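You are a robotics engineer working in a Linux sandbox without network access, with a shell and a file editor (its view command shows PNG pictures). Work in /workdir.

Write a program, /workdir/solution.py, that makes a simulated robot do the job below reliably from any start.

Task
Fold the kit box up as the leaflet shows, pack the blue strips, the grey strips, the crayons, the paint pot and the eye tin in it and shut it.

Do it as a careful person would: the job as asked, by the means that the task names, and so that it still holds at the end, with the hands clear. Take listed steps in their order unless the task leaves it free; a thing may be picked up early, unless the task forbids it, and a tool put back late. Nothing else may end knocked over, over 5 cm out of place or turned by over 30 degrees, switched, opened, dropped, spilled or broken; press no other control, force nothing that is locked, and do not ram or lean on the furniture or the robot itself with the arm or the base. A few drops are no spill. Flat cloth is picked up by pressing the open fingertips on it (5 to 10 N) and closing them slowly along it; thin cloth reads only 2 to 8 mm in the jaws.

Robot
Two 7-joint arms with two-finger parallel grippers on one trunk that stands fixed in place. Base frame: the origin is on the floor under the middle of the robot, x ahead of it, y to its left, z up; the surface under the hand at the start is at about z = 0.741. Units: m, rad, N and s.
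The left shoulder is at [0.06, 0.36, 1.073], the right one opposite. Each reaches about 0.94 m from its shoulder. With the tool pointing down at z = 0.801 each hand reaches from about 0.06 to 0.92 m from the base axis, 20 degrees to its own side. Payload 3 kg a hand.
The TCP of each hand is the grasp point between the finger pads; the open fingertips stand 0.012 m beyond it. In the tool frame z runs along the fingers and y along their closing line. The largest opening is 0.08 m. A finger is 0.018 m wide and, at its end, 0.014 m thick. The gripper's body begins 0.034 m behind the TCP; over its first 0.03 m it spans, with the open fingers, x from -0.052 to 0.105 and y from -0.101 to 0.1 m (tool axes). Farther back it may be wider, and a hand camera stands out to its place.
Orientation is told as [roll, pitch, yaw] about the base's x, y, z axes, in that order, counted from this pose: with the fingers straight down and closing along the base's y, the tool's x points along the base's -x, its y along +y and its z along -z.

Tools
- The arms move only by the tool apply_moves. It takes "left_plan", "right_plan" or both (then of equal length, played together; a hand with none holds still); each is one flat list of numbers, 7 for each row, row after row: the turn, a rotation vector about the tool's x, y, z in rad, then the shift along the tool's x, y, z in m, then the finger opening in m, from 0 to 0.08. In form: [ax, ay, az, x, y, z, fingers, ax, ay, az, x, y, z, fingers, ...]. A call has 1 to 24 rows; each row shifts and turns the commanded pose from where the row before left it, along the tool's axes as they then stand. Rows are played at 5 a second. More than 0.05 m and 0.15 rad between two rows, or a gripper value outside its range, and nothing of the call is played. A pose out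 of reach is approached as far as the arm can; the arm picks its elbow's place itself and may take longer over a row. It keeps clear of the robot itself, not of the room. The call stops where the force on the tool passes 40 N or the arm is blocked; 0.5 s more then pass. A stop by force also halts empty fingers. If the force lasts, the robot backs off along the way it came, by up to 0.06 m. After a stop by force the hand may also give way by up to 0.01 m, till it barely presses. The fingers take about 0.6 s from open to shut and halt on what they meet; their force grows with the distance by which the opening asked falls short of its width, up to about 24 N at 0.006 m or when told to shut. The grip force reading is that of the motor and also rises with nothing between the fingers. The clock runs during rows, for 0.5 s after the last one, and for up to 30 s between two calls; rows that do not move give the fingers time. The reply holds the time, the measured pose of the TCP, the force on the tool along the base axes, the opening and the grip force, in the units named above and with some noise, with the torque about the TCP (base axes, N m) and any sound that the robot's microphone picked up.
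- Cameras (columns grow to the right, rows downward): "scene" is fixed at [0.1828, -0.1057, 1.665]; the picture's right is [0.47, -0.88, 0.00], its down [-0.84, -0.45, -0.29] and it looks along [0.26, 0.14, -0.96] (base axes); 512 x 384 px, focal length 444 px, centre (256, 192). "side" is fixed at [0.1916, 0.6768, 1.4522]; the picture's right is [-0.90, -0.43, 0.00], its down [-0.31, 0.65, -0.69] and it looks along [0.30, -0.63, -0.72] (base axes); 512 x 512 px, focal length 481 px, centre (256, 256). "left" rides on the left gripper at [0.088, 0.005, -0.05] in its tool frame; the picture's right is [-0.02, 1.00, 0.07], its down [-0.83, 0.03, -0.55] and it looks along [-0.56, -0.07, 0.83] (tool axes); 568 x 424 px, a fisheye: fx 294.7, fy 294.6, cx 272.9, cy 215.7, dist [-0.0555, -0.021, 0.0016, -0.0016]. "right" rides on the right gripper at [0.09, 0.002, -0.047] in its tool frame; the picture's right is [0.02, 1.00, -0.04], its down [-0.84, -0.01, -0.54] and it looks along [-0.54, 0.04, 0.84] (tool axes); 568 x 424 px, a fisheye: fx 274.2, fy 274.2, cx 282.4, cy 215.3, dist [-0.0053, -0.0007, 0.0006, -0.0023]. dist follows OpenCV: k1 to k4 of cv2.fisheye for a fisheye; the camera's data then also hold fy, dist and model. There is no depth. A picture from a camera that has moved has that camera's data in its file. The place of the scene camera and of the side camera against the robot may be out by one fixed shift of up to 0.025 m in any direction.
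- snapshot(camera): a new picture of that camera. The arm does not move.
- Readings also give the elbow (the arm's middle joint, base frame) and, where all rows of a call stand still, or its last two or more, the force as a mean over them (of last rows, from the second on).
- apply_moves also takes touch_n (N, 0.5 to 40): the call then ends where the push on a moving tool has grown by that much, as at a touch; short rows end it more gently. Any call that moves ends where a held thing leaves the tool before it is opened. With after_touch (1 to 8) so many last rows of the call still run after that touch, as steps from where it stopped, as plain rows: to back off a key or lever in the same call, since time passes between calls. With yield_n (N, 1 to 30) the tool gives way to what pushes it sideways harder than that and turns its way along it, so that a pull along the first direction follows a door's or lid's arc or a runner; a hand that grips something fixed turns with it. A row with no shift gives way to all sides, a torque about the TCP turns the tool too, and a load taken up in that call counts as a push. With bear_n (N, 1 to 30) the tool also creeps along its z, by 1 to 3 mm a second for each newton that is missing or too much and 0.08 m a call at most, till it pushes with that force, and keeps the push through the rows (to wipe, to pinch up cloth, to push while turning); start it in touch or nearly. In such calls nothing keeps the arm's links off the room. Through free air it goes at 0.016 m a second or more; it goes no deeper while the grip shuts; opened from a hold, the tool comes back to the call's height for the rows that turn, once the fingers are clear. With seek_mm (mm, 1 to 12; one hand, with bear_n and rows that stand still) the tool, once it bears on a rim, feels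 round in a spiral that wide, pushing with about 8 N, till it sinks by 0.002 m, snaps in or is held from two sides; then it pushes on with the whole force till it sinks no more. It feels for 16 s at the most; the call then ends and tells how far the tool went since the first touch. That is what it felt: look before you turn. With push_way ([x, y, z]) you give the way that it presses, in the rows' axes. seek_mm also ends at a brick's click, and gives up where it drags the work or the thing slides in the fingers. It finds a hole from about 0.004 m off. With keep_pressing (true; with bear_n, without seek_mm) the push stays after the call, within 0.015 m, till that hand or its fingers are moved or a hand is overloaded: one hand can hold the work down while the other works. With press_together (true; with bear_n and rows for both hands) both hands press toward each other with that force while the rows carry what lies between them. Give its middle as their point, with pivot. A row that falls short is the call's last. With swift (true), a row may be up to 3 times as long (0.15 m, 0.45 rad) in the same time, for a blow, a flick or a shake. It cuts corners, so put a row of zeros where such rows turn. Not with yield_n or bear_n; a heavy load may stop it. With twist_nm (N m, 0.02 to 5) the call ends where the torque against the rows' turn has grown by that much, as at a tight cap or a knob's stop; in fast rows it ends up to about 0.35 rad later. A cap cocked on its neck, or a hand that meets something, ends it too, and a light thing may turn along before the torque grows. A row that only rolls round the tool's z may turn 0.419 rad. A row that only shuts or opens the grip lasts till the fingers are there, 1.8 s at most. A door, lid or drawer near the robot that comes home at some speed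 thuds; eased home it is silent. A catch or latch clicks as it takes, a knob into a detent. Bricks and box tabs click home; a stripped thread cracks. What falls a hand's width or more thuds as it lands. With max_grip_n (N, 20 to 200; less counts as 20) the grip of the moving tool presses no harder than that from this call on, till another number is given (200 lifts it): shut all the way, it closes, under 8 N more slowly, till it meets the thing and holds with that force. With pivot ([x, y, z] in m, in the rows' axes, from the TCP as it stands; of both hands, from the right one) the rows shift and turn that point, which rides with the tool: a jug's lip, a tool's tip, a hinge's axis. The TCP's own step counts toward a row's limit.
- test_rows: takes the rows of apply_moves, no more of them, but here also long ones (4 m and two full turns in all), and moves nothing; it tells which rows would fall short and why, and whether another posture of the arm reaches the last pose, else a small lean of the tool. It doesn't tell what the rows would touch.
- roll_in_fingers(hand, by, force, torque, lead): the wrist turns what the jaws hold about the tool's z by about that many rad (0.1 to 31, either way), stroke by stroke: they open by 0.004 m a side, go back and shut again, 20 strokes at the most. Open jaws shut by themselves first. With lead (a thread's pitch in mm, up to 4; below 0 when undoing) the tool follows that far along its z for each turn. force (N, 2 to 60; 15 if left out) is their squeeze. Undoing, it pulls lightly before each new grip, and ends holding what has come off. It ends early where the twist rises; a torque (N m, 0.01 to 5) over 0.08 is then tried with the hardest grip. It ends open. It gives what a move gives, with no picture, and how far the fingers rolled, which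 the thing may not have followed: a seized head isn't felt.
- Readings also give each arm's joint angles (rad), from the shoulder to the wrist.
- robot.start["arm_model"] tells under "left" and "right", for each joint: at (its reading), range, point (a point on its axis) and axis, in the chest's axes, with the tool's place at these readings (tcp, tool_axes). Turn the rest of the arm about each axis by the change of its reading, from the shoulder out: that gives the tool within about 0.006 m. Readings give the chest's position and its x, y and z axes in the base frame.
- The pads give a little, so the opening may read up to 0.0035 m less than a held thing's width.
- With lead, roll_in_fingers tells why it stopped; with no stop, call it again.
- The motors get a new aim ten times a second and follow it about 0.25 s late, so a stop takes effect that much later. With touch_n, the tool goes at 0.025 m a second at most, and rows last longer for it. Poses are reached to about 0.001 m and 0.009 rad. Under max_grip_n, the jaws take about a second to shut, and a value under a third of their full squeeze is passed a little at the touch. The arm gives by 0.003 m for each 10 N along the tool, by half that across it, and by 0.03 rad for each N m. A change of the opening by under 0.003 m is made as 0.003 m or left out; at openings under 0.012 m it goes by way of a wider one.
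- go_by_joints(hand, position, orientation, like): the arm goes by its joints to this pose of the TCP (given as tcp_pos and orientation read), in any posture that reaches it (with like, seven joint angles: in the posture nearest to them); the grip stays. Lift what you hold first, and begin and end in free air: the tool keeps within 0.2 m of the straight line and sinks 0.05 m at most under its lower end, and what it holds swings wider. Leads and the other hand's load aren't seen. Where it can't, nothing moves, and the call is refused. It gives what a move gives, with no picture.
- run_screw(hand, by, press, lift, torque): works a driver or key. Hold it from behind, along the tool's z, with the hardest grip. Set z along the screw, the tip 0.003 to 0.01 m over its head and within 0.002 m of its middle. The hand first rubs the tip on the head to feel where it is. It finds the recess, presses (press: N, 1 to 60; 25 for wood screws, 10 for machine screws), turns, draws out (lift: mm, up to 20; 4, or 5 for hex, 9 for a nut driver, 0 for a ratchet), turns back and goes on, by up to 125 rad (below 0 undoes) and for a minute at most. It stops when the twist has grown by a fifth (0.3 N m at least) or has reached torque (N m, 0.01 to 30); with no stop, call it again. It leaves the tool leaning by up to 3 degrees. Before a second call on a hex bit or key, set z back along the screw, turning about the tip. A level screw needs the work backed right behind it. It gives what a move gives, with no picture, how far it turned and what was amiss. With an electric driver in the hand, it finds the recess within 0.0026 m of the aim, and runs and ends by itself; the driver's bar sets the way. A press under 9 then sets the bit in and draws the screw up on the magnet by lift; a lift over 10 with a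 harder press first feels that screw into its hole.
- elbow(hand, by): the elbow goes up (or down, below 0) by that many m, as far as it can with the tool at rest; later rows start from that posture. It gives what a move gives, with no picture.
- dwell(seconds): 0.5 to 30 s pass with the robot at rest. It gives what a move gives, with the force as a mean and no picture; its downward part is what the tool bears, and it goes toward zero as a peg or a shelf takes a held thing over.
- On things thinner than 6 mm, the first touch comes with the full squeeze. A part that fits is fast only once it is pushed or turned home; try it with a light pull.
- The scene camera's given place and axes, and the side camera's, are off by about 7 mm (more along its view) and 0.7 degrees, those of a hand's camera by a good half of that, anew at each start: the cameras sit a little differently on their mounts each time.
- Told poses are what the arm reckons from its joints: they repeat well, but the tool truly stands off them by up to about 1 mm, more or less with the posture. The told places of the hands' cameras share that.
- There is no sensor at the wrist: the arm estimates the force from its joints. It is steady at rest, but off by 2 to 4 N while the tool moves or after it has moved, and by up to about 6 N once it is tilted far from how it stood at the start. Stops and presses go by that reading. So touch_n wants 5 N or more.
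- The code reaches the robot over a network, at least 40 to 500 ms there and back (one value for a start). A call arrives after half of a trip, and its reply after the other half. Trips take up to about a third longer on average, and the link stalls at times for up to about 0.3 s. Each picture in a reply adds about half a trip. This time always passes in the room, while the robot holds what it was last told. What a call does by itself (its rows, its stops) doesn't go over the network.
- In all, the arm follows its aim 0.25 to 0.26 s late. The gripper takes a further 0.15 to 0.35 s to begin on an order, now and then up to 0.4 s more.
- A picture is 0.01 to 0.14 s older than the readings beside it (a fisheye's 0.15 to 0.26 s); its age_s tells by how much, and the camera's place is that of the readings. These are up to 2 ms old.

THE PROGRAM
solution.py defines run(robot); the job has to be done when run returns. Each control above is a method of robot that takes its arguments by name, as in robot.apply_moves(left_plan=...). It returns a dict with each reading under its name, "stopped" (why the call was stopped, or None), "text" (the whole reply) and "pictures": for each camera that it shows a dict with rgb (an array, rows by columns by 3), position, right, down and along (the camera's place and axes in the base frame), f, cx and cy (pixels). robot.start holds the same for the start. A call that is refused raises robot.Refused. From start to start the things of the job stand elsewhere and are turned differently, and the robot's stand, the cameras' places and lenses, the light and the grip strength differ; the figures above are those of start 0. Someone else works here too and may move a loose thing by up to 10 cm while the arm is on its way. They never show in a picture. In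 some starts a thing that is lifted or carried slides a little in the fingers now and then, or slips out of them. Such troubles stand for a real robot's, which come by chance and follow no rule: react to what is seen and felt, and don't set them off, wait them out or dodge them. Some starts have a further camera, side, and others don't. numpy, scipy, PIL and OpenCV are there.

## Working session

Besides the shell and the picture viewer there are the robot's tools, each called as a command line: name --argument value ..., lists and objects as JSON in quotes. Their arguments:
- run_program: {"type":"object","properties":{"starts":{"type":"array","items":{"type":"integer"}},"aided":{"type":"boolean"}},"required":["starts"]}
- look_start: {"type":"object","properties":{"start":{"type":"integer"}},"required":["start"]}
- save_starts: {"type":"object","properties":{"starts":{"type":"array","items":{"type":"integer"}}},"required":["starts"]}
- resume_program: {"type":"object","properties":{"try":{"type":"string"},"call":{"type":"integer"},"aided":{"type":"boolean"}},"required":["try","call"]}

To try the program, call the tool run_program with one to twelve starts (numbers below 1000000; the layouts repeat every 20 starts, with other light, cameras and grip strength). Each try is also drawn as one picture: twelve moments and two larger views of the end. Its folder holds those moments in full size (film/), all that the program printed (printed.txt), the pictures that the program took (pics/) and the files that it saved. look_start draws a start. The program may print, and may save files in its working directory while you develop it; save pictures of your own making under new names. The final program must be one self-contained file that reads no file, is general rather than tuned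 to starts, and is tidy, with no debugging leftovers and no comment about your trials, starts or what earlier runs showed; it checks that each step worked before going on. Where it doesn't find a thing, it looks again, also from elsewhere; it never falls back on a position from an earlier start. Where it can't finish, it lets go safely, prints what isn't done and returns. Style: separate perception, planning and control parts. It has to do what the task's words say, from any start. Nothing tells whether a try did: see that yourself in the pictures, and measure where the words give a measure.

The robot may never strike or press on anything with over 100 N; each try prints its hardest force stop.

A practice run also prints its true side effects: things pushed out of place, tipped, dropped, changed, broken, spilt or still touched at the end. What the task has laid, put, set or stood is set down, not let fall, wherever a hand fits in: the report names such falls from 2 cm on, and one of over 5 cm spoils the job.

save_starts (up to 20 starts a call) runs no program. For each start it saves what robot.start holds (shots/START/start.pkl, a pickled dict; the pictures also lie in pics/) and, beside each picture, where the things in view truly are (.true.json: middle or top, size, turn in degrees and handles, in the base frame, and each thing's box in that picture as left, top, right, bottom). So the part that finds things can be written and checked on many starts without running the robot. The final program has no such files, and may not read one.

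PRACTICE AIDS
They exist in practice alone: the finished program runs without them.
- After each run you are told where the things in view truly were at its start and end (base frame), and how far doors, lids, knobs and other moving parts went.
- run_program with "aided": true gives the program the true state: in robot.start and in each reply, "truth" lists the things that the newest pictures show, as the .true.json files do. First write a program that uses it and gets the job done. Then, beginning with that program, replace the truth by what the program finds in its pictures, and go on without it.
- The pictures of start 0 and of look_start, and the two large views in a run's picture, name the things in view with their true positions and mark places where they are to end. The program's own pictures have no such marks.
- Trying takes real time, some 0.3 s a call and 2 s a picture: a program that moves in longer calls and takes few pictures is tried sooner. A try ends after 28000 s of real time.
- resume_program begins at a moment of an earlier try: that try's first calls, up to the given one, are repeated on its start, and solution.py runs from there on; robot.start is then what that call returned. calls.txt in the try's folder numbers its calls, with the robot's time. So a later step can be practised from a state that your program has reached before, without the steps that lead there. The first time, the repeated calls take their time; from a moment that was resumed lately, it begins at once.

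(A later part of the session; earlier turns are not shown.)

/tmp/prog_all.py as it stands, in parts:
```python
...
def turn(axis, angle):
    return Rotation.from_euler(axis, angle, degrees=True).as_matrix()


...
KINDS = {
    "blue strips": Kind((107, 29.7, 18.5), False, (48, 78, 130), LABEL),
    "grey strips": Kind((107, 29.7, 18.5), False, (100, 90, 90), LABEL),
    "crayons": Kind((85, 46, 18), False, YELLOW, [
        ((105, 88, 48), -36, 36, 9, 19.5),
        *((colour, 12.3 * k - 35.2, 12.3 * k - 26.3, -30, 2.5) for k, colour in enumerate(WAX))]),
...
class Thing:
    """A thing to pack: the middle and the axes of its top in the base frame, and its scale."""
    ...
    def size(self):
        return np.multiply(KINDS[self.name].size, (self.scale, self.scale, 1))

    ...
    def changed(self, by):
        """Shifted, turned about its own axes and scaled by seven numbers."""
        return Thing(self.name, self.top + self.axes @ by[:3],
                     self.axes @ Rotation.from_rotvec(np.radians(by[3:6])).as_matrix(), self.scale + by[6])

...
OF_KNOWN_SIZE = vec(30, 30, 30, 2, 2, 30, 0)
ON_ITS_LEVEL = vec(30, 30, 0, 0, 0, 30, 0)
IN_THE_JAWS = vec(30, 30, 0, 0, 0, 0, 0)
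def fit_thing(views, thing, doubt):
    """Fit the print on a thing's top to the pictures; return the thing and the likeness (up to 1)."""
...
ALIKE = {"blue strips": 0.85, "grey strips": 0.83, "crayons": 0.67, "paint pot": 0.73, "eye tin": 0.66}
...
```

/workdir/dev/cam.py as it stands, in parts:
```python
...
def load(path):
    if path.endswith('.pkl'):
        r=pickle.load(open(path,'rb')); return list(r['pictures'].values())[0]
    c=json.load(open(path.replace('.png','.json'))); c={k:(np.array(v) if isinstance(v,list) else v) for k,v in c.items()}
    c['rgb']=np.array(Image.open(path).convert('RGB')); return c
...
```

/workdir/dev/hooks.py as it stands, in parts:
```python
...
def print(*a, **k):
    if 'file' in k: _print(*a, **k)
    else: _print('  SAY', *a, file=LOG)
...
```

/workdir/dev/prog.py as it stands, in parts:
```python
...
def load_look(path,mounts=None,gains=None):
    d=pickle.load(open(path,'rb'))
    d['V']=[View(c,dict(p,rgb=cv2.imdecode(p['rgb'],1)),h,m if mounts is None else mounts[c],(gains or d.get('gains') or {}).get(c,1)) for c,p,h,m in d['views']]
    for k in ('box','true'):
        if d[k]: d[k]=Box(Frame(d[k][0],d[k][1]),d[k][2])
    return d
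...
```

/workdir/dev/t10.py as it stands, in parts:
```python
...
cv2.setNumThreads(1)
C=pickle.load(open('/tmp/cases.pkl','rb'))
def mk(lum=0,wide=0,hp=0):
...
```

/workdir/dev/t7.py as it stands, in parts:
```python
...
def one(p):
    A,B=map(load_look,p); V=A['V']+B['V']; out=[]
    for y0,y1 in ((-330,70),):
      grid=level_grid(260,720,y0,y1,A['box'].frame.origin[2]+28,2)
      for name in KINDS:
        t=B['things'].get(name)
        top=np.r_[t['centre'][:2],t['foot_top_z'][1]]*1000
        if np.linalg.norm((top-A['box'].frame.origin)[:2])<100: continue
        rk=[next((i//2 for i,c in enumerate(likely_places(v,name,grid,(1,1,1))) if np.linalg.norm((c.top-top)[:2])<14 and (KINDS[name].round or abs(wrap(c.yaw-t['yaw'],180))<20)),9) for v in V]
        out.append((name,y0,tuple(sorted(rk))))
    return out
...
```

View /tmp/a.png

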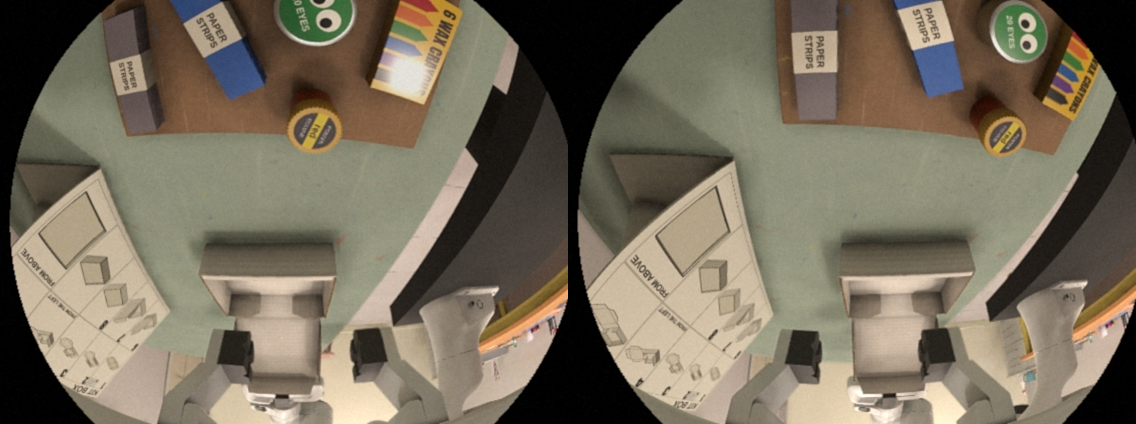

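```bash
cd /workdir/dev && cat > t12.py <<'E'
exec(open('prog.py').read())
from multiprocessing import Pool
cv2.setNumThreads(1)
C=pickle.load(open('/tmp/cases.pkl','rb'))
def one(c):
    L=load_look(c[3]); v=L['V'][-1]; t=L['things'][c[1]]
    th=Thing(c[1],np.r_[t['centre'][:2],t['foot_top_z'][1]]*1000,turn('z',t['yaw']),t['size'][0]*1000/KINDS[c[1]].size[0])
    D={'pick':ON_ITS_LEVEL,'carry':IN_THE_JAWS}.get(c[0],OF_KNOWN_SIZE)
    f,l=fit_thing([v],th.changed([3,-2,0,0,0,0,0]),D)
    false=[fit_thing([v],th.changed(b),D) for b in ([0,45,0,0,0,0,0],[-50,-30,0,0,0,0,0])]
    return (l,np.linalg.norm((f.top-th.top)[:2]),abs(f.top-th.top)[2],max([x for g,x in false if np.linalg.norm(g.top-f.top)>4]+[0]))
for name in KINDS:
  for w,le in (('locate',0),('pick',.15),('carry',.22),('inspect',.15)):
    R=np.array(Pool(2).map(one,[c for c in C if c[:2]==(w,name) and (c[4] or w=='carry') and 'start34' not in c[3]]))
    print(name,w,'thr %.2f'%(ALIKE[name]-le),'true',np.percentile(R[:,0],[0,10,50]),'err',R[R[:,0]>ALIKE[name]-le,1:3].max(0),'false',np.percentile(R[:,3],[50,90,100]),flush=True)
E
time OMP_NUM_THREADS=1 python3 - < t12.py; cd ..; ./mk final
```

```text
blue strips locate thr 0.85 true [0.91 0.92 0.93] err [2.18 4.51] false [0.02 0.6  0.7 ]
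blue strips pick thr 0.70 true [0.86 0.87 0.89] err [2.13 0.  ] false [0.06 0.25 0.63]
blue strips carry thr 0.63 true [0.   0.68 0.76] err [4.46 0.  ] false [0.08 0.2  0.31]
blue strips inspect thr 0.70 true [0.9  0.91 0.93] err [4.32 8.28] false [0.08 0.15 0.32]
grey strips locate thr 0.83 true [0.88 0.89 0.91] err [3.42 5.24] false [0.2  0.29 0.49]
grey strips pick thr 0.68 true [0.82 0.85 0.87] err [1.92 0.  ] false [0.31 0.53 0.56]
grey strips carry thr 0.61 true [0.06 0.14 0.63] err [2.99 0.  ] false [0.   0.33 0.5 ]
grey strips inspect thr 0.68 true [0.88 0.89 0.91] err [3.15 5.86] false [0.63 0.75 0.79]
crayons locate thr 0.67 true [0.67 0.79 0.87] err [2.16 2.42] false [0.29 0.35 0.39]
crayons pick thr 0.52 true [0.65 0.7  0.76] err [1.79 0.  ] false [0.26 0.34 0.35]
crayons carry thr 0.45 true [0.52 0.69 0.75] err [3.57 0.  ] false [0.16 0.24 0.33]
crayons inspect thr 0.52 true [0.7  0.73 0.8 ] err [2.29 4.54] false [0.31 0.35 0.36]
paint pot locate thr 0.73 true [0.83 0.87 0.89] err [2.36 7.36] false [0.43 0.45 0.49]
paint pot pick thr 0.58 true [0.82 0.84 0.87] err [2.84 0.  ] false [0.42 0.46 0.5 ]
paint pot carry thr 0.51 true [0.69 0.75 0.79] err [4.58 0.  ] false [0.29 0.42 0.51]
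paint pot inspect thr 0.58 true [0.85 0.86 0.88] err [4.67 6.61] false [0.36 0.43 0.52]
eye tin locate thr 0.66 true [0.92 0.92 0.94] err [2.13 7.44] false [0.15 0.19 0.24]
eye tin pick thr 0.51 true [0.74 0.8  0.86] err [3.27 0.  ] false [0.17 0.25 0.33]
eye tin carry thr 0.44 true [0.07 0.68 0.82] err [4.61 0.  ] false [0.15 0.2  0.26]
eye tin inspect thr 0.51 true [0.82 0.87 0.91] err [5.73 8.08] false [0.19 0.25 0.28]
unused set() [] long []
real	3m25.807s
user	6m14.788s
sys	0m2.908s
```

run_program --starts '[208,210,211,212,213,214,215,216,217,218,219]' --aided false

```text
start 208: the program ran to its end; ended at 1380 s after 629 calls; force stops 0; side effects: none; picture: runs/080_start208/film.png
truly, at the start (base frame, m): kit box middle [0.477, 0.191, 0.742], turned 21.0 degrees; blue strips middle [0.613, -0.076, 0.757], turned 99.0 degrees; kit box inside top [0.476, 0.192, 0.744], turned 21.0 degrees; grey strips middle [0.556, -0.108, 0.757], turned 95.0 degrees; crayons middle [0.431, -0.088, 0.757], turned 98.0 degrees; paint pot middle [0.478, -0.015, 0.766], turned -66.0 degrees; eye tin middle [0.502, -0.148, 0.76], turned 137.0 degrees; kit box right side middle [0.575, 0.229, 0.742], turned to 0.0 degrees (shut 90.0, open 0.0); kit box right back ear middle [0.538, 0.322, 0.742], turned to 0.0 degrees (shut 90.0, open 0.0); kit box back wall middle [0.44, 0.284, 0.742], turned to -0.0 degrees (shut 90.0, open 0.0); box leaflet middle [0.79, 0.209, 0.873], turned -98.0 degrees; packing board middle [0.519, -0.085, 0.745], turned -82.0 degrees; kit box right front ear middle [0.612, 0.134, 0.742], turned to -0.0 degrees (shut 90.0, open 0.0); kit box front wall middle [0.514, 0.097, 0.742], turned to -0.0 degrees (shut 90.0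, open 0.0); kit box right lid wing middle [0.493, 0.41, 0.742], turned to 0.0 degrees (shut 90.0, open 0.0); kit box wall top middle [0.523, 0.072, 0.742], turned to -0.0 degrees (shut 90.0, open 0.0)
truly, at the end (base frame, m): kit box middle [0.454, 0.223, 0.742], turned 6.0 degrees; blue strips middle [0.404, 0.22, 0.752], turned 96.0 degrees; kit box inside top [0.454, 0.224, 0.744], turned 6.0 degrees; grey strips middle [0.46, 0.225, 0.752], turned 96.0 degrees; crayons middle [0.435, 0.2, 0.769], turned -174.0 degrees; paint pot middle [0.498, 0.246, 0.761], turned 11.0 degrees; eye tin middle [0.429, 0.25, 0.772], turned 123.0 degrees; kit box wall top middle [0.462, 0.15, 0.789], turned to 88.8 degrees (shut 90.0, open 0.0); kit box front wall middle [0.462, 0.146, 0.766], turned to 89.4 degrees (shut 90.0, open 0.0); kit box lid flap middle [0.461, 0.158, 0.773], turned to 87.8 degrees (shut 90.0, open 0.0); kit box inner wall middle [0.461, 0.153, 0.766], turned to 90.3 degrees (shut 90.0, open 0.0); kit box back wall middle [0.446, 0.3, 0.766], turned to 87.2 degrees (shut 90.0, open 0.0); kit box right front ear middle [0.514, 0.155, 0.766], turned to 89.6 degrees (shut 90.0, open 0.0); kit box left front ear middle [0.409, 0.144, 0.766], turned to 89.6 degrees (shut 90.0, open 0.0); kit box right back ear middle [0.502, 0.302, 0.766], turned to 89.4 degrees (shut 90.0, open 0.0); kit box left back ear middle [0.392, 0.29, 0.766], turned to 89.4 degrees (shut 90.0, open 0.0)
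truly, parts that move: kit box right side turns from 90 (shut) to 0 (open) degrees: 0 at the start, 0 to 145.5 on the way, 89.2 at the end; kit box right back ear turns from 90 (shut) to 0 (open) degrees: 0 at the start, -26.5 to 162.3 on the way, 89.4 at the end; kit box back wall turns from 90 (shut) to 0 (open) degrees: -0 at the start, -0.5 to 90.7 on the way, 87.2 at the end; kit box right front ear turns from 90 (shut) to 0 (open) degrees: -0 at the start, -12.4 to 161.5 on the way, 89.6 at the end; kit box front wall turns from 90 (shut) to 0 (open) degrees: -0 at the start, -0 to 90.6 on the way, 89.4 at the end; kit box right lid wing turns from 90 (shut) to 0 (open) degrees: 0 at the start, 0 to 160.1 on the way, 92.2 at the end; kit box wall top turns from 90 (shut) to 0 (open) degrees: -0 at the start, -0 to 97.8 on the way, 88.8 at the end; kit box left back ear turns from 90 (shut) to 0 (open) degrees: 0 at the start, -10.8 to 162.4 on the way, 89.4 at the end
The box is folded, packed and shut.

start 210: the program ran to its end; ended at 1615 s after 656 calls; force stops 1, the hardest at 40 N; side effects: none; picture: runs/080_start210/film.png
truly, at the start (base frame, m): kit box middle [0.49, 0.268, 0.733], turned 7.0 degrees; blue strips middle [0.528, -0.089, 0.749], turned -101.0 degrees; kit box inside top [0.49, 0.27, 0.734], turned 7.0 degrees; grey strips middle [0.582, -0.079, 0.749], turned -98.0 degrees; crayons middle [0.402, -0.04, 0.749], turned 81.0 degrees; paint pot middle [0.467, -0.005, 0.758], turned 5.0 degrees; eye tin middle [0.466, -0.082, 0.75], turned 67.0 degrees; box leaflet middle [0.741, 0.297, 0.864], turned -92.0 degrees; kit box right side middle [0.594, 0.282, 0.733], turned to 0.0 degrees (shut 90.0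, open 0.0); kit box right back ear middle [0.582, 0.381, 0.733], turned to 0.0 degrees (shut 90.0, open 0.0); kit box back wall middle [0.477, 0.368, 0.733], turned to -0.0 degrees (shut 90.0, open 0.0); kit box right front ear middle [0.607, 0.18, 0.733], turned to -0.0 degrees (shut 90.0, open 0.0); kit box front wall middle [0.503, 0.169, 0.733], turned to -0.0 degrees (shut 90.0, open 0.0); kit box wall top middle [0.506, 0.142, 0.733], turned to -0.0 degrees (shut 90.0, open 0.0); kit box right lid wing middle [0.559, 0.477, 0.733], turned to 0.0 degrees (shut 90.0, open 0.0); kit box left side middle [0.386, 0.255, 0.733], turned to 0.0 degrees (shut 90.0, open 0.0)
truly, at the end (base frame, m): kit box middle [0.44, 0.248, 0.733], turned -8.0 degrees; blue strips middle [0.391, 0.256, 0.743], turned -98.0 degrees; kit box inside top [0.44, 0.249, 0.734], turned -8.0 degrees; grey strips middle [0.445, 0.25, 0.743], turned -98.0 degrees; crayons middle [0.416, 0.23, 0.762], turned 173.0 degrees; paint pot middle [0.489, 0.261, 0.753], turned 68.0 degrees; eye tin middle [0.421, 0.281, 0.763], turned 39.0 degrees; kit box wall top middle [0.43, 0.175, 0.78], turned to 89.5 degrees (shut 90.0, open 0.0); kit box front wall middle [0.429, 0.171, 0.757], turned to 89.4 degrees (shut 90.0, open 0.0); kit box lid flap middle [0.431, 0.183, 0.764], turned to 87.9 degrees (shut 90.0, open 0.0); kit box inner wall middle [0.43, 0.178, 0.757], turned to 89.6 degrees (shut 90.0, open 0.0); kit box back wall middle [0.451, 0.324, 0.757], turned to 87.2 degrees (shut 90.0, open 0.0); kit box right front ear middle [0.482, 0.167, 0.757], turned to 89.6 degrees (shut 90.0, open 0.0); kit box left front ear middle [0.378, 0.182, 0.757], turned to 89.6 degrees (shut 90.0, open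 0.0); kit box right back ear middle [0.505, 0.312, 0.757], turned to 89.4 degrees (shut 90.0, open 0.0); kit box left back ear middle [0.396, 0.328, 0.757], turned to 89.4 degrees (shut 90.0, open 0.0)
truly, parts that move: kit box right side turns from 90 (shut) to 0 (open) degrees: 0 at the start, 0 to 145.7 on the way, 89.2 at the end; kit box right back ear turns from 90 (shut) to 0 (open) degrees: 0 at the start, -26.8 to 162.4 on the way, 89.4 at the end; kit box back wall turns from 90 (shut) to 0 (open) degrees: -0 at the start, -1.5 to 90.6 on the way, 87.2 at the end; kit box right front ear turns from 90 (shut) to 0 (open) degrees: -0 at the start, -12.5 to 161.9 on the way, 89.6 at the end; kit box front wall turns from 90 (shut) to 0 (open) degrees: -0 at the start, -0 to 90.6 on the way, 89.4 at the end; kit box wall top turns from 90 (shut) to 0 (open) degrees: -0 at the start, -0.1 to 97.8 on the way, 89.5 at the end; kit box right lid wing turns from 90 (shut) to 0 (open) degrees: 0 at the start, 0 to 161.2 on the way, 93.6 at the end; kit box left side turns from 90 (shut) to 0 (open) degrees: 0 at the start, 0 to 144.1 on the way, 89.2 at the end
crease the lid's flaps: stopped in row 4 (left hand): the force on the tool passed its limit at 40 N (the readings are from after the stop); the commanded pose is now the measured one
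The box is folded, packed and shut.

start 211: the program ran to its end; ended at 1613 s after 622 calls; force stops 0; side effects: none; picture: runs/080_start211/film.png
truly, at the start (base frame, m): kit box middle [0.522, 0.118, 0.748], turned -11.0 degrees; blue strips middle [0.477, -0.178, 0.763], turned 111.0 degrees; kit box inside top [0.523, 0.12, 0.749], turned -11.0 degrees; grey strips middle [0.546, -0.16, 0.763], turned 87.0 degrees; crayons middle [0.347, -0.171, 0.763], turned 78.0 degrees; paint pot middle [0.415, -0.11, 0.773], turned 67.0 degrees; eye tin middle [0.415, -0.187, 0.766], turned 104.0 degrees; kit box back wall middle [0.541, 0.217, 0.748], turned to -0.0 degrees (shut 90.0, open 0.0); kit box right side middle [0.626, 0.099, 0.748], turned to 0.0 degrees (shut 90.0, open 0.0); kit box left side middle [0.419, 0.138, 0.748], turned to 0.0 degrees (shut 90.0, open 0.0); kit box front wall middle [0.504, 0.02, 0.748], turned to -0.0 degrees (shut 90.0, open 0.0); box leaflet middle [0.775, 0.121, 0.879], turned -102.0 degrees; kit box wall top middle [0.499, -0.007, 0.748], turned to -0.0 degrees (shut 90.0, open 0.0); kit box right back ear middle [0.644, 0.197, 0.748], turned to 0.0 degrees (shut 90.0, open 0.0); kit box left back ear middle [0.438, 0.236, 0.748], turned to 0.0 degrees (shut 90.0, open 0.0); kit box right front ear middle [0.607, -0.002, 0.748], turned to -0.0 degrees (shut 90.0, open 0.0)
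truly, at the end (base frame, m): kit box middle [0.453, 0.152, 0.748], turned 1.0 degrees; blue strips middle [0.403, 0.151, 0.758], turned 91.0 degrees; kit box inside top [0.453, 0.154, 0.749], turned 1.0 degrees; grey strips middle [0.454, 0.154, 0.758], turned 91.0 degrees; crayons middle [0.429, 0.131, 0.775], turned -179.0 degrees; paint pot middle [0.501, 0.172, 0.768], turned 137.0 degrees; eye tin middle [0.427, 0.182, 0.778], turned 85.0 degrees; kit box wall top middle [0.455, 0.079, 0.795], turned to 90.0 degrees (shut 90.0, open 0.0); kit box front wall middle [0.455, 0.075, 0.772], turned to 89.4 degrees (shut 90.0, open 0.0); kit box lid flap middle [0.455, 0.087, 0.778], turned to 87.7 degrees (shut 90.0, open 0.0); kit box inner wall middle [0.455, 0.082, 0.772], turned to 89.1 degrees (shut 90.0, open 0.0); kit box back wall middle [0.452, 0.23, 0.772], turned to 87.2 degrees (shut 90.0, open 0.0); kit box left front ear middle [0.402, 0.078, 0.772], turned to 89.6 degrees (shut 90.0, open 0.0); kit box right front ear middle [0.507, 0.08, 0.772], turned to 89.6 degrees (shut 90.0, open 0.0); kit box right back ear middle [0.507, 0.227, 0.772], turned to 89.4 degrees (shut 90.0, open 0.0); kit box left back ear middle [0.397, 0.225, 0.772], turned to 89.4 degrees (shut 90.0, open 0.0)
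truly, parts that move: kit box back wall turns from 90 (shut) to 0 (open) degrees: -0 at the start, -1.4 to 90.6 on the way, 87.2 at the end; kit box right side turns from 90 (shut) to 0 (open) degrees: 0 at the start, 0 to 145.3 on the way, 89.3 at the end; kit box left side turns from 90 (shut) to 0 (open) degrees: 0 at the start, 0 to 144.6 on the way, 89.3 at the end; kit box front wall turns from 90 (shut) to 0 (open) degrees: -0 at the start, -0 to 90.6 on the way, 89.4 at the end; kit box wall top turns from 90 (shut) to 0 (open) degrees: -0 at the start, -0 to 97.7 on the way, 90 at the end; kit box right back ear turns from 90 (shut) to 0 (open) degrees: 0 at the start, -25.8 to 162.8 on the way, 89.4 at the end; kit box left back ear turns from 90 (shut) to 0 (open) degrees: 0 at the start, -10.8 to 162.5 on the way, 89.4 at the end; kit box right front ear turns from 90 (shut) to 0 (open) degrees: -0 at the start, -12 to 162.5 on the way, 89.6 at the end
The box is folded, packed and shut.

start 212: the program ran to its end; ended at 1672 s after 692 calls; force stops 1, the hardest at 40 N; side effects: none; picture: runs/080_start212/film.png
truly, at the start (base frame, m): kit box middle [0.501, 0.116, 0.74], turned -11.0 degrees; blue strips middle [0.527, -0.198, 0.755], turned 84.0 degrees; kit box inside top [0.501, 0.118, 0.741], turned -11.0 degrees; grey strips middle [0.594, -0.192, 0.755], turned -107.0 degrees; crayons middle [0.415, -0.163, 0.755], turned 80.0 degrees; paint pot middle [0.476, -0.14, 0.762], turned 115.0 degrees; eye tin middle [0.471, -0.215, 0.757], turned -175.0 degrees; box leaflet middle [0.789, 0.122, 0.871], turned -100.0 degrees; kit box right side middle [0.604, 0.096, 0.74], turned to 0.0 degrees (shut 90.0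, open 0.0); kit box right back ear middle [0.623, 0.194, 0.74], turned to 0.0 degrees (shut 90.0, open 0.0); kit box back wall middle [0.52, 0.215, 0.74], turned to -0.0 degrees (shut 90.0, open 0.0); kit box right front ear middle [0.584, -0.005, 0.74], turned to -0.0 degrees (shut 90.0, open 0.0); kit box right lid wing middle [0.633, 0.292, 0.74], turned to 0.0 degrees (shut 90.0, open 0.0); kit box front wall middle [0.481, 0.018, 0.74], turned to -0.0 degrees (shut 90.0, open 0.0); kit box lid middle [0.539, 0.308, 0.74], turned to 0.0 degrees (shut 90.0, open 0.0); kit box wall top middle [0.476, -0.008, 0.74], turned to -0.0 degrees (shut 90.0, open 0.0)
truly, at the end (base frame, m): kit box middle [0.462, 0.142, 0.74], turned 0.0 degrees; blue strips middle [0.413, 0.144, 0.75], turned 90.0 degrees; kit box inside top [0.462, 0.144, 0.741], turned 0.0 degrees; grey strips middle [0.468, 0.144, 0.75], turned -90.0 degrees; crayons middle [0.438, 0.122, 0.768], turned -180.0 degrees; paint pot middle [0.509, 0.163, 0.757], turned -170.0 degrees; eye tin middle [0.439, 0.173, 0.77], turned 166.0 degrees; kit box wall top middle [0.463, 0.069, 0.787], turned to 90.1 degrees (shut 90.0, open 0.0); kit box front wall middle [0.463, 0.066, 0.763], turned to 89.4 degrees (shut 90.0, open 0.0); kit box lid flap middle [0.463, 0.077, 0.771], turned to 87.9 degrees (shut 90.0, open 0.0); kit box inner wall middle [0.463, 0.073, 0.763], turned to 89.1 degrees (shut 90.0, open 0.0); kit box back wall middle [0.462, 0.22, 0.763], turned to 87.2 degrees (shut 90.0, open 0.0); kit box right front ear middle [0.515, 0.069, 0.763], turned to 89.6 degrees (shut 90.0, open 0.0); kit box left front ear middle [0.41, 0.069, 0.763], turned to 89.6 degrees (shut 90.0, open 0.0); kit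 box right back ear middle [0.518, 0.216, 0.763], turned to 89.4 degrees (shut 90.0, open 0.0); kit box left back ear middle [0.407, 0.216, 0.763], turned to 89.4 degrees (shut 90.0, open 0.0)
truly, parts that move: kit box right side turns from 90 (shut) to 0 (open) degrees: 0 at the start, 0 to 145.9 on the way, 89.3 at the end; kit box right back ear turns from 90 (shut) to 0 (open) degrees: 0 at the start, -27.4 to 162.6 on the way, 89.4 at the end; kit box back wall turns from 90 (shut) to 0 (open) degrees: -0 at the start, -1 to 90.6 on the way, 87.2 at the end; kit box right front ear turns from 90 (shut) to 0 (open) degrees: -0 at the start, -13 to 161.9 on the way, 89.6 at the end; kit box right lid wing turns from 90 (shut) to 0 (open) degrees: 0 at the start, 0 to 161.4 on the way, 93.1 at the end; kit box front wall turns from 90 (shut) to 0 (open) degrees: -0 at the start, -0 to 90.6 on the way, 89.4 at the end; kit box lid turns from 90 (shut) to 0 (open) degrees: 0 at the start, -2.3 to 91.4 on the way, 91.4 at the end; kit box wall top turns from 90 (shut) to 0 (open) degrees: -0 at the start, -0 to 97.4 on the way, 90.1 at the end
fold the sides up: the card's rim is not to be felt
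crease the lid's flaps: the card's rim is not to be felt
pack the paint pot: it has slipped out of the jaws
The box is folded, packed and shut.

start 213: the program ran to its end; ended at 1576 s after 708 calls; force stops 2, the hardest at 48 N; side effects: none; picture: runs/080_start213/film.png
truly, at the start (base frame, m): kit box middle [0.513, 0.2, 0.746], turned 25.0 degrees; blue strips middle [0.601, -0.058, 0.763], turned 82.0 degrees; kit box inside top [0.512, 0.202, 0.748], turned 25.0 degrees; grey strips middle [0.552, -0.088, 0.763], turned 80.0 degrees; crayons middle [0.415, -0.123, 0.762], turned 84.0 degrees; paint pot middle [0.489, -0.033, 0.769], turned 51.0 degrees; eye tin middle [0.495, -0.118, 0.763], turned 66.0 degrees; packing board middle [0.513, -0.099, 0.749], turned -85.0 degrees; kit box left side middle [0.418, 0.156, 0.746], turned to 0.0 degrees (shut 90.0, open 0.0); kit box back wall middle [0.47, 0.291, 0.746], turned to -0.0 degrees (shut 90.0, open 0.0); kit box front wall middle [0.555, 0.109, 0.746], turned to -0.0 degrees (shut 90.0, open 0.0); kit box left back ear middle [0.376, 0.246, 0.746], turned to 0.0 degrees (shut 90.0, open 0.0); kit box left front ear middle [0.461, 0.063, 0.746], turned to -0.0 degrees (shut 90.0, open 0.0); kit box wall top middle [0.567, 0.085, 0.746], turned to -0.0 degrees (shut 90.0, open 0.0); kit box right side middle [0.608, 0.245, 0.746], turned to 0.0 degrees (shut 90.0, open 0.0); kit box inner wall middle [0.578, 0.061, 0.746], turned to 0.0 degrees (shut 90.0, open 0.0)
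truly, at the end (base frame, m): kit box middle [0.454, 0.212, 0.746], turned 4.0 degrees; blue strips middle [0.402, 0.208, 0.758], turned 94.0 degrees; kit box inside top [0.454, 0.213, 0.748], turned 4.0 degrees; grey strips middle [0.456, 0.214, 0.758], turned 94.0 degrees; crayons middle [0.434, 0.192, 0.776], turned -176.0 degrees; paint pot middle [0.5, 0.235, 0.764], turned 124.0 degrees; eye tin middle [0.428, 0.24, 0.777], turned 49.0 degrees; kit box wall top middle [0.459, 0.138, 0.794], turned to 81.9 degrees (shut 90.0, open 0.0); kit box front wall middle [0.459, 0.135, 0.77], turned to 89.4 degrees (shut 90.0, open 0.0); kit box lid flap middle [0.458, 0.147, 0.777], turned to 87.8 degrees (shut 90.0, open 0.0); kit box inner wall middle [0.459, 0.142, 0.771], turned to 97.1 degrees (shut 90.0, open 0.0); kit box back wall middle [0.448, 0.289, 0.77], turned to 87.2 degrees (shut 90.0, open 0.0); kit box right front ear middle [0.511, 0.142, 0.77], turned to 89.6 degrees (shut 90.0, open 0.0); kit box left front ear middle [0.406, 0.135, 0.77], turned to 89.6 degrees (shut 90.0, open 0.0); kit box right back ear middle [0.504, 0.289, 0.77], turned to 89.4 degrees (shut 90.0, open 0.0); kit box left back ear middle [0.394, 0.281, 0.77], turned to 89.4 degrees (shut 90.0, open 0.0)
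truly, parts that move: kit box left side turns from 90 (shut) to 0 (open) degrees: 0 at the start, 0 to 144.3 on the way, 89.2 at the end; kit box back wall turns from 90 (shut) to 0 (open) degrees: -0 at the start, -0.5 to 90.6 on the way, 87.2 at the end; kit box front wall turns from 90 (shut) to 0 (open) degrees: -0 at the start, -0 to 90.6 on the way, 89.4 at the end; kit box left back ear turns from 90 (shut) to 0 (open) degrees: 0 at the start, -10.1 to 163.5 on the way, 89.4 at the end; kit box left front ear turns from 90 (shut) to 0 (open) degrees: -0 at the start, -23.1 to 164 on the way, 89.6 at the end; kit box wall top turns from 90 (shut) to 0 (open) degrees: -0 at the start, -0 to 89.3 on the way, 81.9 at the end; kit box right side turns from 90 (shut) to 0 (open) degrees: 0 at the start, 0 to 145.4 on the way, 89.2 at the end; kit box inner wall turns from 90 (shut) to 0 (open) degrees: 0 at the start, 0 to 134.6 on the way, 97.1 at the end
fold the sides up: stopped in row 3 (left hand): the force on the tool passed its limit at 40 N (the readings are from after the stop); the commanded pose is now the measured one
lock the front wall: stopped in row 2 (left hand): the force on the tool passed its limit at 48 N (the readings are from after the stop); the commanded pose is now the measured one
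pack the blue strips: it has moved
The box is folded, packed and shut.

start 214: the program ran to its end; ended at 1318 s after 652 calls; force stops 1, the hardest at 40 N; side effects: none; picture: runs/080_start214/film.png
truly, at the start (base frame, m): kit box middle [0.513, 0.161, 0.747], turned -6.0 degrees; blue strips middle [0.559, -0.136, 0.763], turned 94.0 degrees; kit box inside top [0.513, 0.162, 0.748], turned -6.0 degrees; grey strips middle [0.502, -0.151, 0.763], turned 97.0 degrees; crayons middle [0.37, -0.206, 0.762], turned -72.0 degrees; paint pot middle [0.413, -0.164, 0.772], turned -22.0 degrees; eye tin middle [0.454, -0.202, 0.765], turned -120.0 degrees; box leaflet middle [0.808, 0.135, 0.878], turned -83.0 degrees; kit box right side middle [0.618, 0.15, 0.747], turned to 0.0 degrees (shut 90.0, open 0.0); kit box right back ear middle [0.628, 0.249, 0.747], turned to 0.0 degrees (shut 90.0, open 0.0); packing board middle [0.466, -0.18, 0.75], turned -75.0 degrees; kit box back wall middle [0.524, 0.26, 0.747], turned to -0.0 degrees (shut 90.0, open 0.0); kit box right front ear middle [0.607, 0.048, 0.747], turned to -0.0 degrees (shut 90.0, open 0.0); kit box right lid wing middle [0.628, 0.348, 0.747], turned to 0.0 degrees (shut 90.0, open 0.0); kit box front wall middle [0.503, 0.061, 0.747], turned to -0.0 degrees (shut 90.0, open 0.0); kit box lid middle [0.534, 0.355, 0.747], turned to 0.0 degrees (shut 90.0, open 0.0)
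truly, at the end (base frame, m): kit box middle [0.466, 0.153, 0.747], turned 0.0 degrees; blue strips middle [0.415, 0.153, 0.758], turned 89.0 degrees; kit box inside top [0.466, 0.154, 0.748], turned 0.0 degrees; grey strips middle [0.47, 0.154, 0.758], turned 89.0 degrees; crayons middle [0.443, 0.133, 0.776], turned 0.0 degrees; paint pot middle [0.516, 0.172, 0.767], turned 48.0 degrees; eye tin middle [0.444, 0.18, 0.778], turned -141.0 degrees; kit box wall top middle [0.466, 0.079, 0.794], turned to 89.2 degrees (shut 90.0, open 0.0); kit box front wall middle [0.466, 0.076, 0.771], turned to 89.4 degrees (shut 90.0, open 0.0); kit box lid flap middle [0.466, 0.087, 0.777], turned to 87.6 degrees (shut 90.0, open 0.0); kit box inner wall middle [0.466, 0.083, 0.771], turned to 89.9 degrees (shut 90.0, open 0.0); kit box back wall middle [0.466, 0.23, 0.771], turned to 87.3 degrees (shut 90.0, open 0.0); kit box right front ear middle [0.518, 0.079, 0.771], turned to 89.6 degrees (shut 90.0, open 0.0); kit box left front ear middle [0.413, 0.079, 0.771], turned to 89.6 degrees (shut 90.0, open 0.0); kit box left back ear middle [0.411, 0.226, 0.771], turned to 89.4 degrees (shut 90.0, open 0.0); kit box right back ear middle [0.521, 0.226, 0.771], turned to 89.4 degrees (shut 90.0, open 0.0)
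truly, parts that move: kit box right side turns from 90 (shut) to 0 (open) degrees: 0 at the start, 0 to 145.5 on the way, 89.2 at the end; kit box right back ear turns from 90 (shut) to 0 (open) degrees: 0 at the start, -26.3 to 162.4 on the way, 89.4 at the end; kit box back wall turns from 90 (shut) to 0 (open) degrees: -0 at the start, -0.3 to 90.6 on the way, 87.3 at the end; kit box right front ear turns from 90 (shut) to 0 (open) degrees: -0 at the start, -12.4 to 162.3 on the way, 89.6 at the end; kit box right lid wing turns from 90 (shut) to 0 (open) degrees: 0 at the start, 0 to 162.2 on the way, 92.8 at the end; kit box front wall turns from 90 (shut) to 0 (open) degrees: -0 at the start, -0 to 90.6 on the way, 89.4 at the end; kit box lid turns from 90 (shut) to 0 (open) degrees: 0 at the start, -1 to 91.8 on the way, 91.8 at the end; kit box left back ear turns from 90 (shut) to 0 (open) degrees: 0 at the start, -13.4 to 161.5 on the way, 89.4 at the end
fold the sides up: stopped in row 3 (left hand): the force on the tool passed its limit at 40 N (the readings are from after the stop); the commanded pose is now the measured one
The box is folded, packed and shut.

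start 215: the program ran to its end; ended at 1502 s after 662 calls; force stops 1, the hardest at 40 N; side effects: none; picture: runs/080_start215/film.png
truly, at the start (base frame, m): kit box middle [0.577, 0.155, 0.738], turned 14.0 degrees; blue strips middle [0.602, -0.141, 0.754], turned -99.0 degrees; kit box inside top [0.576, 0.157, 0.74], turned 14.0 degrees; grey strips middle [0.666, -0.134, 0.754], turned -80.0 degrees; crayons middle [0.482, -0.14, 0.753], turned 93.0 degrees; paint pot middle [0.54, -0.11, 0.761], turned 63.0 degrees; eye tin middle [0.545, -0.176, 0.755], turned 141.0 degrees; kit box back wall middle [0.553, 0.253, 0.738], turned to -0.0 degrees (shut 90.0, open 0.0); kit box right back ear middle [0.655, 0.277, 0.738], turned to 0.0 degrees (shut 90.0, open 0.0); kit box lid middle [0.53, 0.345, 0.738], turned to 0.0 degrees (shut 90.0, open 0.0); kit box right lid wing middle [0.621, 0.371, 0.738], turned to 0.0 degrees (shut 90.0, open 0.0); kit box left back ear middle [0.451, 0.227, 0.738], turned to 0.0 degrees (shut 90.0, open 0.0); kit box right side middle [0.679, 0.181, 0.738], turned to 0.0 degrees (shut 90.0, open 0.0); kit box left lid wing middle [0.437, 0.325, 0.738], turned to 0.0 degrees (shut 90.0, open 0.0); kit box lid flap middle [0.508, 0.433, 0.738], turned to 0.0 degrees (shut 90.0, open 0.0); kit box left side middle [0.475, 0.13, 0.738], turned to 0.0 degrees (shut 90.0, open 0.0)
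truly, at the end (base frame, m): kit box middle [0.483, 0.182, 0.738], turned 0.0 degrees; blue strips middle [0.433, 0.183, 0.749], turned -90.0 degrees; kit box inside top [0.483, 0.184, 0.74], turned 0.0 degrees; grey strips middle [0.487, 0.184, 0.749], turned -91.0 degrees; crayons middle [0.464, 0.164, 0.767], turned -180.0 degrees; paint pot middle [0.531, 0.202, 0.756], turned 134.0 degrees; eye tin middle [0.458, 0.212, 0.768], turned 121.0 degrees; kit box wall top middle [0.483, 0.109, 0.785], turned to 89.2 degrees (shut 90.0, open 0.0); kit box front wall middle [0.483, 0.105, 0.762], turned to 89.4 degrees (shut 90.0, open 0.0); kit box lid flap middle [0.483, 0.117, 0.77], turned to 88.1 degrees (shut 90.0, open 0.0); kit box inner wall middle [0.483, 0.112, 0.762], turned to 89.9 degrees (shut 90.0, open 0.0); kit box back wall middle [0.483, 0.26, 0.762], turned to 87.2 degrees (shut 90.0, open 0.0); kit box right front ear middle [0.535, 0.109, 0.762], turned to 89.6 degrees (shut 90.0, open 0.0); kit box left front ear middle [0.43, 0.109, 0.762], turned to 89.6 degrees (shut 90.0, open 0.0); kit box right back ear middle [0.538, 0.256, 0.762], turned to 89.4 degrees (shut 90.0, open 0.0); kit box left back ear middle [0.427, 0.256, 0.762], turned to 89.4 degrees (shut 90.0, open 0.0)
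truly, parts that move: kit box back wall turns from 90 (shut) to 0 (open) degrees: -0 at the start, -1.6 to 90.6 on the way, 87.2 at the end; kit box right back ear turns from 90 (shut) to 0 (open) degrees: 0 at the start, -22.9 to 162.6 on the way, 89.4 at the end; kit box lid turns from 90 (shut) to 0 (open) degrees: 0 at the start, -3.4 to 91.2 on the way, 91.2 at the end; kit box right lid wing turns from 90 (shut) to 0 (open) degrees: 0 at the start, 0 to 159.1 on the way, 91.7 at the end; kit box left back ear turns from 90 (shut) to 0 (open) degrees: 0 at the start, -11.6 to 165 on the way, 89.4 at the end; kit box right side turns from 90 (shut) to 0 (open) degrees: 0 at the start, 0 to 144.2 on the way, 89.2 at the end; kit box left lid wing turns from 90 (shut) to 0 (open) degrees: 0 at the start, 0 to 158.8 on the way, 91.5 at the end; kit box lid flap turns from 90 (shut) to 0 (open) degrees: 0 at the start, 0 to 122.9 on the way, 88.1 at the end
fold the sides up: stopped in row 3 (left hand): the force on the tool passed its limit at 40 N (the readings are from after the stop); the commanded pose is now the measured one
The box is folded, packed and shut.

start 216: the program ran to its end; ended at 479 s after 207 calls; force stops 0; side effects: none; picture: runs/080_start216/film.png
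truly, at the start (base frame, m): kit box middle [0.501, 0.221, 0.736], turned 27.0 degrees; blue strips middle [0.534, -0.116, 0.751], turned 106.0 degrees; kit box inside top [0.5, 0.222, 0.738], turned 27.0 degrees; grey strips middle [0.484, -0.13, 0.751], turned -84.0 degrees; crayons middle [0.355, -0.136, 0.752], turned 90.0 degrees; paint pot middle [0.418, -0.068, 0.759], turned 173.0 degrees; eye tin middle [0.412, -0.158, 0.752], turned -180.0 degrees; box leaflet middle [0.778, 0.164, 0.867], turned -91.0 degrees; kit box right front ear middle [0.64, 0.176, 0.736], turned to -0.0 degrees (shut 90.0, open 0.0); kit box wall top middle [0.558, 0.107, 0.736], turned to -0.0 degrees (shut 90.0, open 0.0); kit box front wall middle [0.546, 0.131, 0.736], turned to -0.0 degrees (shut 90.0, open 0.0); kit box inner wall middle [0.569, 0.083, 0.736], turned to 0.0 degrees (shut 90.0, open 0.0); kit box right side middle [0.595, 0.268, 0.736], turned to 0.0 degrees (shut 90.0, open 0.0); packing board middle [0.446, -0.131, 0.738], turned -87.0 degrees; kit box left front ear middle [0.453, 0.082, 0.736], turned to -0.0 degrees (shut 90.0, open 0.0); kit box right back ear middle [0.55, 0.357, 0.736], turned to 0.0 degrees (shut 90.0, open 0.0)
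truly, at the end (base frame, m): kit box middle [0.46, 0.202, 0.736], turned 1.0 degrees; blue strips middle [0.534, -0.116, 0.751], turned 106.0 degrees; kit box inside top [0.46, 0.204, 0.738], turned 1.0 degrees; grey strips middle [0.484, -0.13, 0.751], turned -84.0 degrees; crayons middle [0.355, -0.136, 0.752], turned 90.0 degrees; paint pot middle [0.418, -0.068, 0.759], turned 173.0 degrees; eye tin middle [0.412, -0.158, 0.752], turned -180.0 degrees; kit box lid flap middle [0.457, 0.488, 0.736], turned to 0.0 degrees (shut 90.0, open 0.0); kit box lid middle [0.458, 0.397, 0.736], turned to 0.0 degrees (shut 90.0, open 0.0); kit box left side middle [0.378, 0.201, 0.76], turned to 86.7 degrees (shut 90.0, open 0.0); kit box front wall middle [0.462, 0.102, 0.736], turned to 0.0 degrees (shut 90.0, open 0.0); kit box left front ear middle [0.373, 0.099, 0.759], turned to -12.1 degrees (shut 90.0, open 0.0); kit box left lid wing middle [0.363, 0.399, 0.736], turned to 0.0 degrees (shut 90.0, open 0.0); kit box wall top middle [0.462, 0.075, 0.736], turned to -0.0 degrees (shut 90.0, open 0.0); kit box right lid wing middle [0.553, 0.402, 0.736], turned to 0.1 degrees (shut 90.0, open 0.0); kit box inner wall middle [0.462, 0.049, 0.736], turned to 0.0 degrees (shut 90.0, open 0.0)
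truly, parts that move: kit box right front ear turns from 90 (shut) to 0 (open) degrees: -0 at the start, -0 to -0 on the way, 0 at the end; kit box wall top turns from 90 (shut) to 0 (open) degrees: -0 at the start, -0.1 to -0 on the way, -0 at the end; kit box front wall turns from 90 (shut) to 0 (open) degrees: -0 at the start, -0 to -0 on the way, 0 at the end; kit box inner wall turns from 90 (shut) to 0 (open) degrees: 0 at the start, 0 to 0.1 on the way, 0 at the end; kit box right side turns from 90 (shut) to 0 (open) degrees: 0 at the start, 0 to 0 on the way, 0 at the end; kit box left front ear turns from 90 (shut) to 0 (open) degrees: -0 at the start, -26.1 to -0 on the way, -12.1 at the end; kit box right back ear turns from 90 (shut) to 0 (open) degrees: 0 at the start, 0 to 0 on the way, 0 at the end; kit box back wall turns from 90 (shut) to 0 (open) degrees: -0 at the start, -0 to -0 on the way, -0 at the end
Not done: fold the ears in; lock the front wall; crease the lid's flaps; raise the back wall; pack the blue strips; pack the grey strips; pack the crayons; pack the paint pot; pack the eye tin; shut the lid

start 217: the program ran to its end; ended at 1469 s after 658 calls; force stops 0; side effects: none; picture: runs/080_start217/film.png
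truly, at the start (base frame, m): kit box middle [0.482, 0.195, 0.748], turned -1.0 degrees; blue strips middle [0.55, -0.158, 0.763], turned -67.0 degrees; kit box inside top [0.482, 0.197, 0.749], turned -1.0 degrees; grey strips middle [0.629, -0.147, 0.763], turned 81.0 degrees; crayons middle [0.421, -0.092, 0.763], turned 56.0 degrees; paint pot middle [0.504, -0.073, 0.77], turned 164.0 degrees; eye tin middle [0.459, -0.163, 0.766], turned -179.0 degrees; kit box right side middle [0.587, 0.193, 0.748], turned to 0.0 degrees (shut 90.0, open 0.0); kit box right back ear middle [0.589, 0.293, 0.748], turned to 0.0 degrees (shut 90.0, open 0.0); box leaflet middle [0.784, 0.208, 0.879], turned -79.0 degrees; packing board middle [0.513, -0.13, 0.75], turned -102.0 degrees; kit box back wall middle [0.484, 0.296, 0.748], turned to -0.0 degrees (shut 90.0, open 0.0); kit box right front ear middle [0.585, 0.091, 0.748], turned to -0.0 degrees (shut 90.0, open 0.0); kit box right lid wing middle [0.581, 0.392, 0.748], turned to 0.0 degrees (shut 90.0, open 0.0); kit box front wall middle [0.48, 0.095, 0.748], turned to -0.0 degrees (shut 90.0, open 0.0); kit box lid middle [0.486, 0.391, 0.748], turned to 0.0 degrees (shut 90.0, open 0.0)
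truly, at the end (base frame, m): kit box middle [0.455, 0.205, 0.748], turned 0.0 degrees; blue strips middle [0.403, 0.207, 0.759], turned -90.0 degrees; kit box inside top [0.455, 0.206, 0.749], turned 0.0 degrees; grey strips middle [0.46, 0.208, 0.759], turned 90.0 degrees; crayons middle [0.429, 0.183, 0.776], turned -180.0 degrees; paint pot middle [0.499, 0.224, 0.765], turned -125.0 degrees; eye tin middle [0.432, 0.235, 0.779], turned 161.0 degrees; kit box wall top middle [0.455, 0.131, 0.795], turned to 88.5 degrees (shut 90.0, open 0.0); kit box front wall middle [0.455, 0.128, 0.772], turned to 89.4 degrees (shut 90.0, open 0.0); kit box lid flap middle [0.455, 0.139, 0.779], turned to 87.7 degrees (shut 90.0, open 0.0); kit box inner wall middle [0.455, 0.135, 0.772], turned to 90.6 degrees (shut 90.0, open 0.0); kit box back wall middle [0.455, 0.282, 0.772], turned to 87.2 degrees (shut 90.0, open 0.0); kit box right front ear middle [0.507, 0.131, 0.772], turned to 89.6 degrees (shut 90.0, open 0.0); kit box left front ear middle [0.402, 0.131, 0.772], turned to 89.6 degrees (shut 90.0, open 0.0); kit box left back ear middle [0.4, 0.278, 0.772], turned to 89.4 degrees (shut 90.0, open 0.0); kit box right back ear middle [0.51, 0.278, 0.772], turned to 89.4 degrees (shut 90.0, open 0.0)
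truly, parts that move: kit box right side turns from 90 (shut) to 0 (open) degrees: 0 at the start, 0 to 145.4 on the way, 89.2 at the end; kit box right back ear turns from 90 (shut) to 0 (open) degrees: 0 at the start, -26.1 to 165.5 on the way, 89.4 at the end; kit box back wall turns from 90 (shut) to 0 (open) degrees: -0 at the start, -0.4 to 90.6 on the way, 87.2 at the end; kit box right front ear turns from 90 (shut) to 0 (open) degrees: -0 at the start, -12.1 to 164.8 on the way, 89.6 at the end; kit box right lid wing turns from 90 (shut) to 0 (open) degrees: 0 at the start, 0 to 161.2 on the way, 92.9 at the end; kit box front wall turns from 90 (shut) to 0 (open) degrees: -0 at the start, -0 to 90.6 on the way, 89.4 at the end; kit box lid turns from 90 (shut) to 0 (open) degrees: 0 at the start, -0.4 to 91.7 on the way, 91.7 at the end; kit box left side turns from 90 (shut) to 0 (open) degrees: 0 at the start, 0 to 145.3 on the way, 89.2 at the end
fold the ears in: the box has moved
fold the ears in: the box has moved
The box is folded, packed and shut.

start 218: the program ran to its end; ended at 1375 s after 649 calls; force stops 1, the hardest at 40 N; side effects: none; picture: runs/080_start218/film.png
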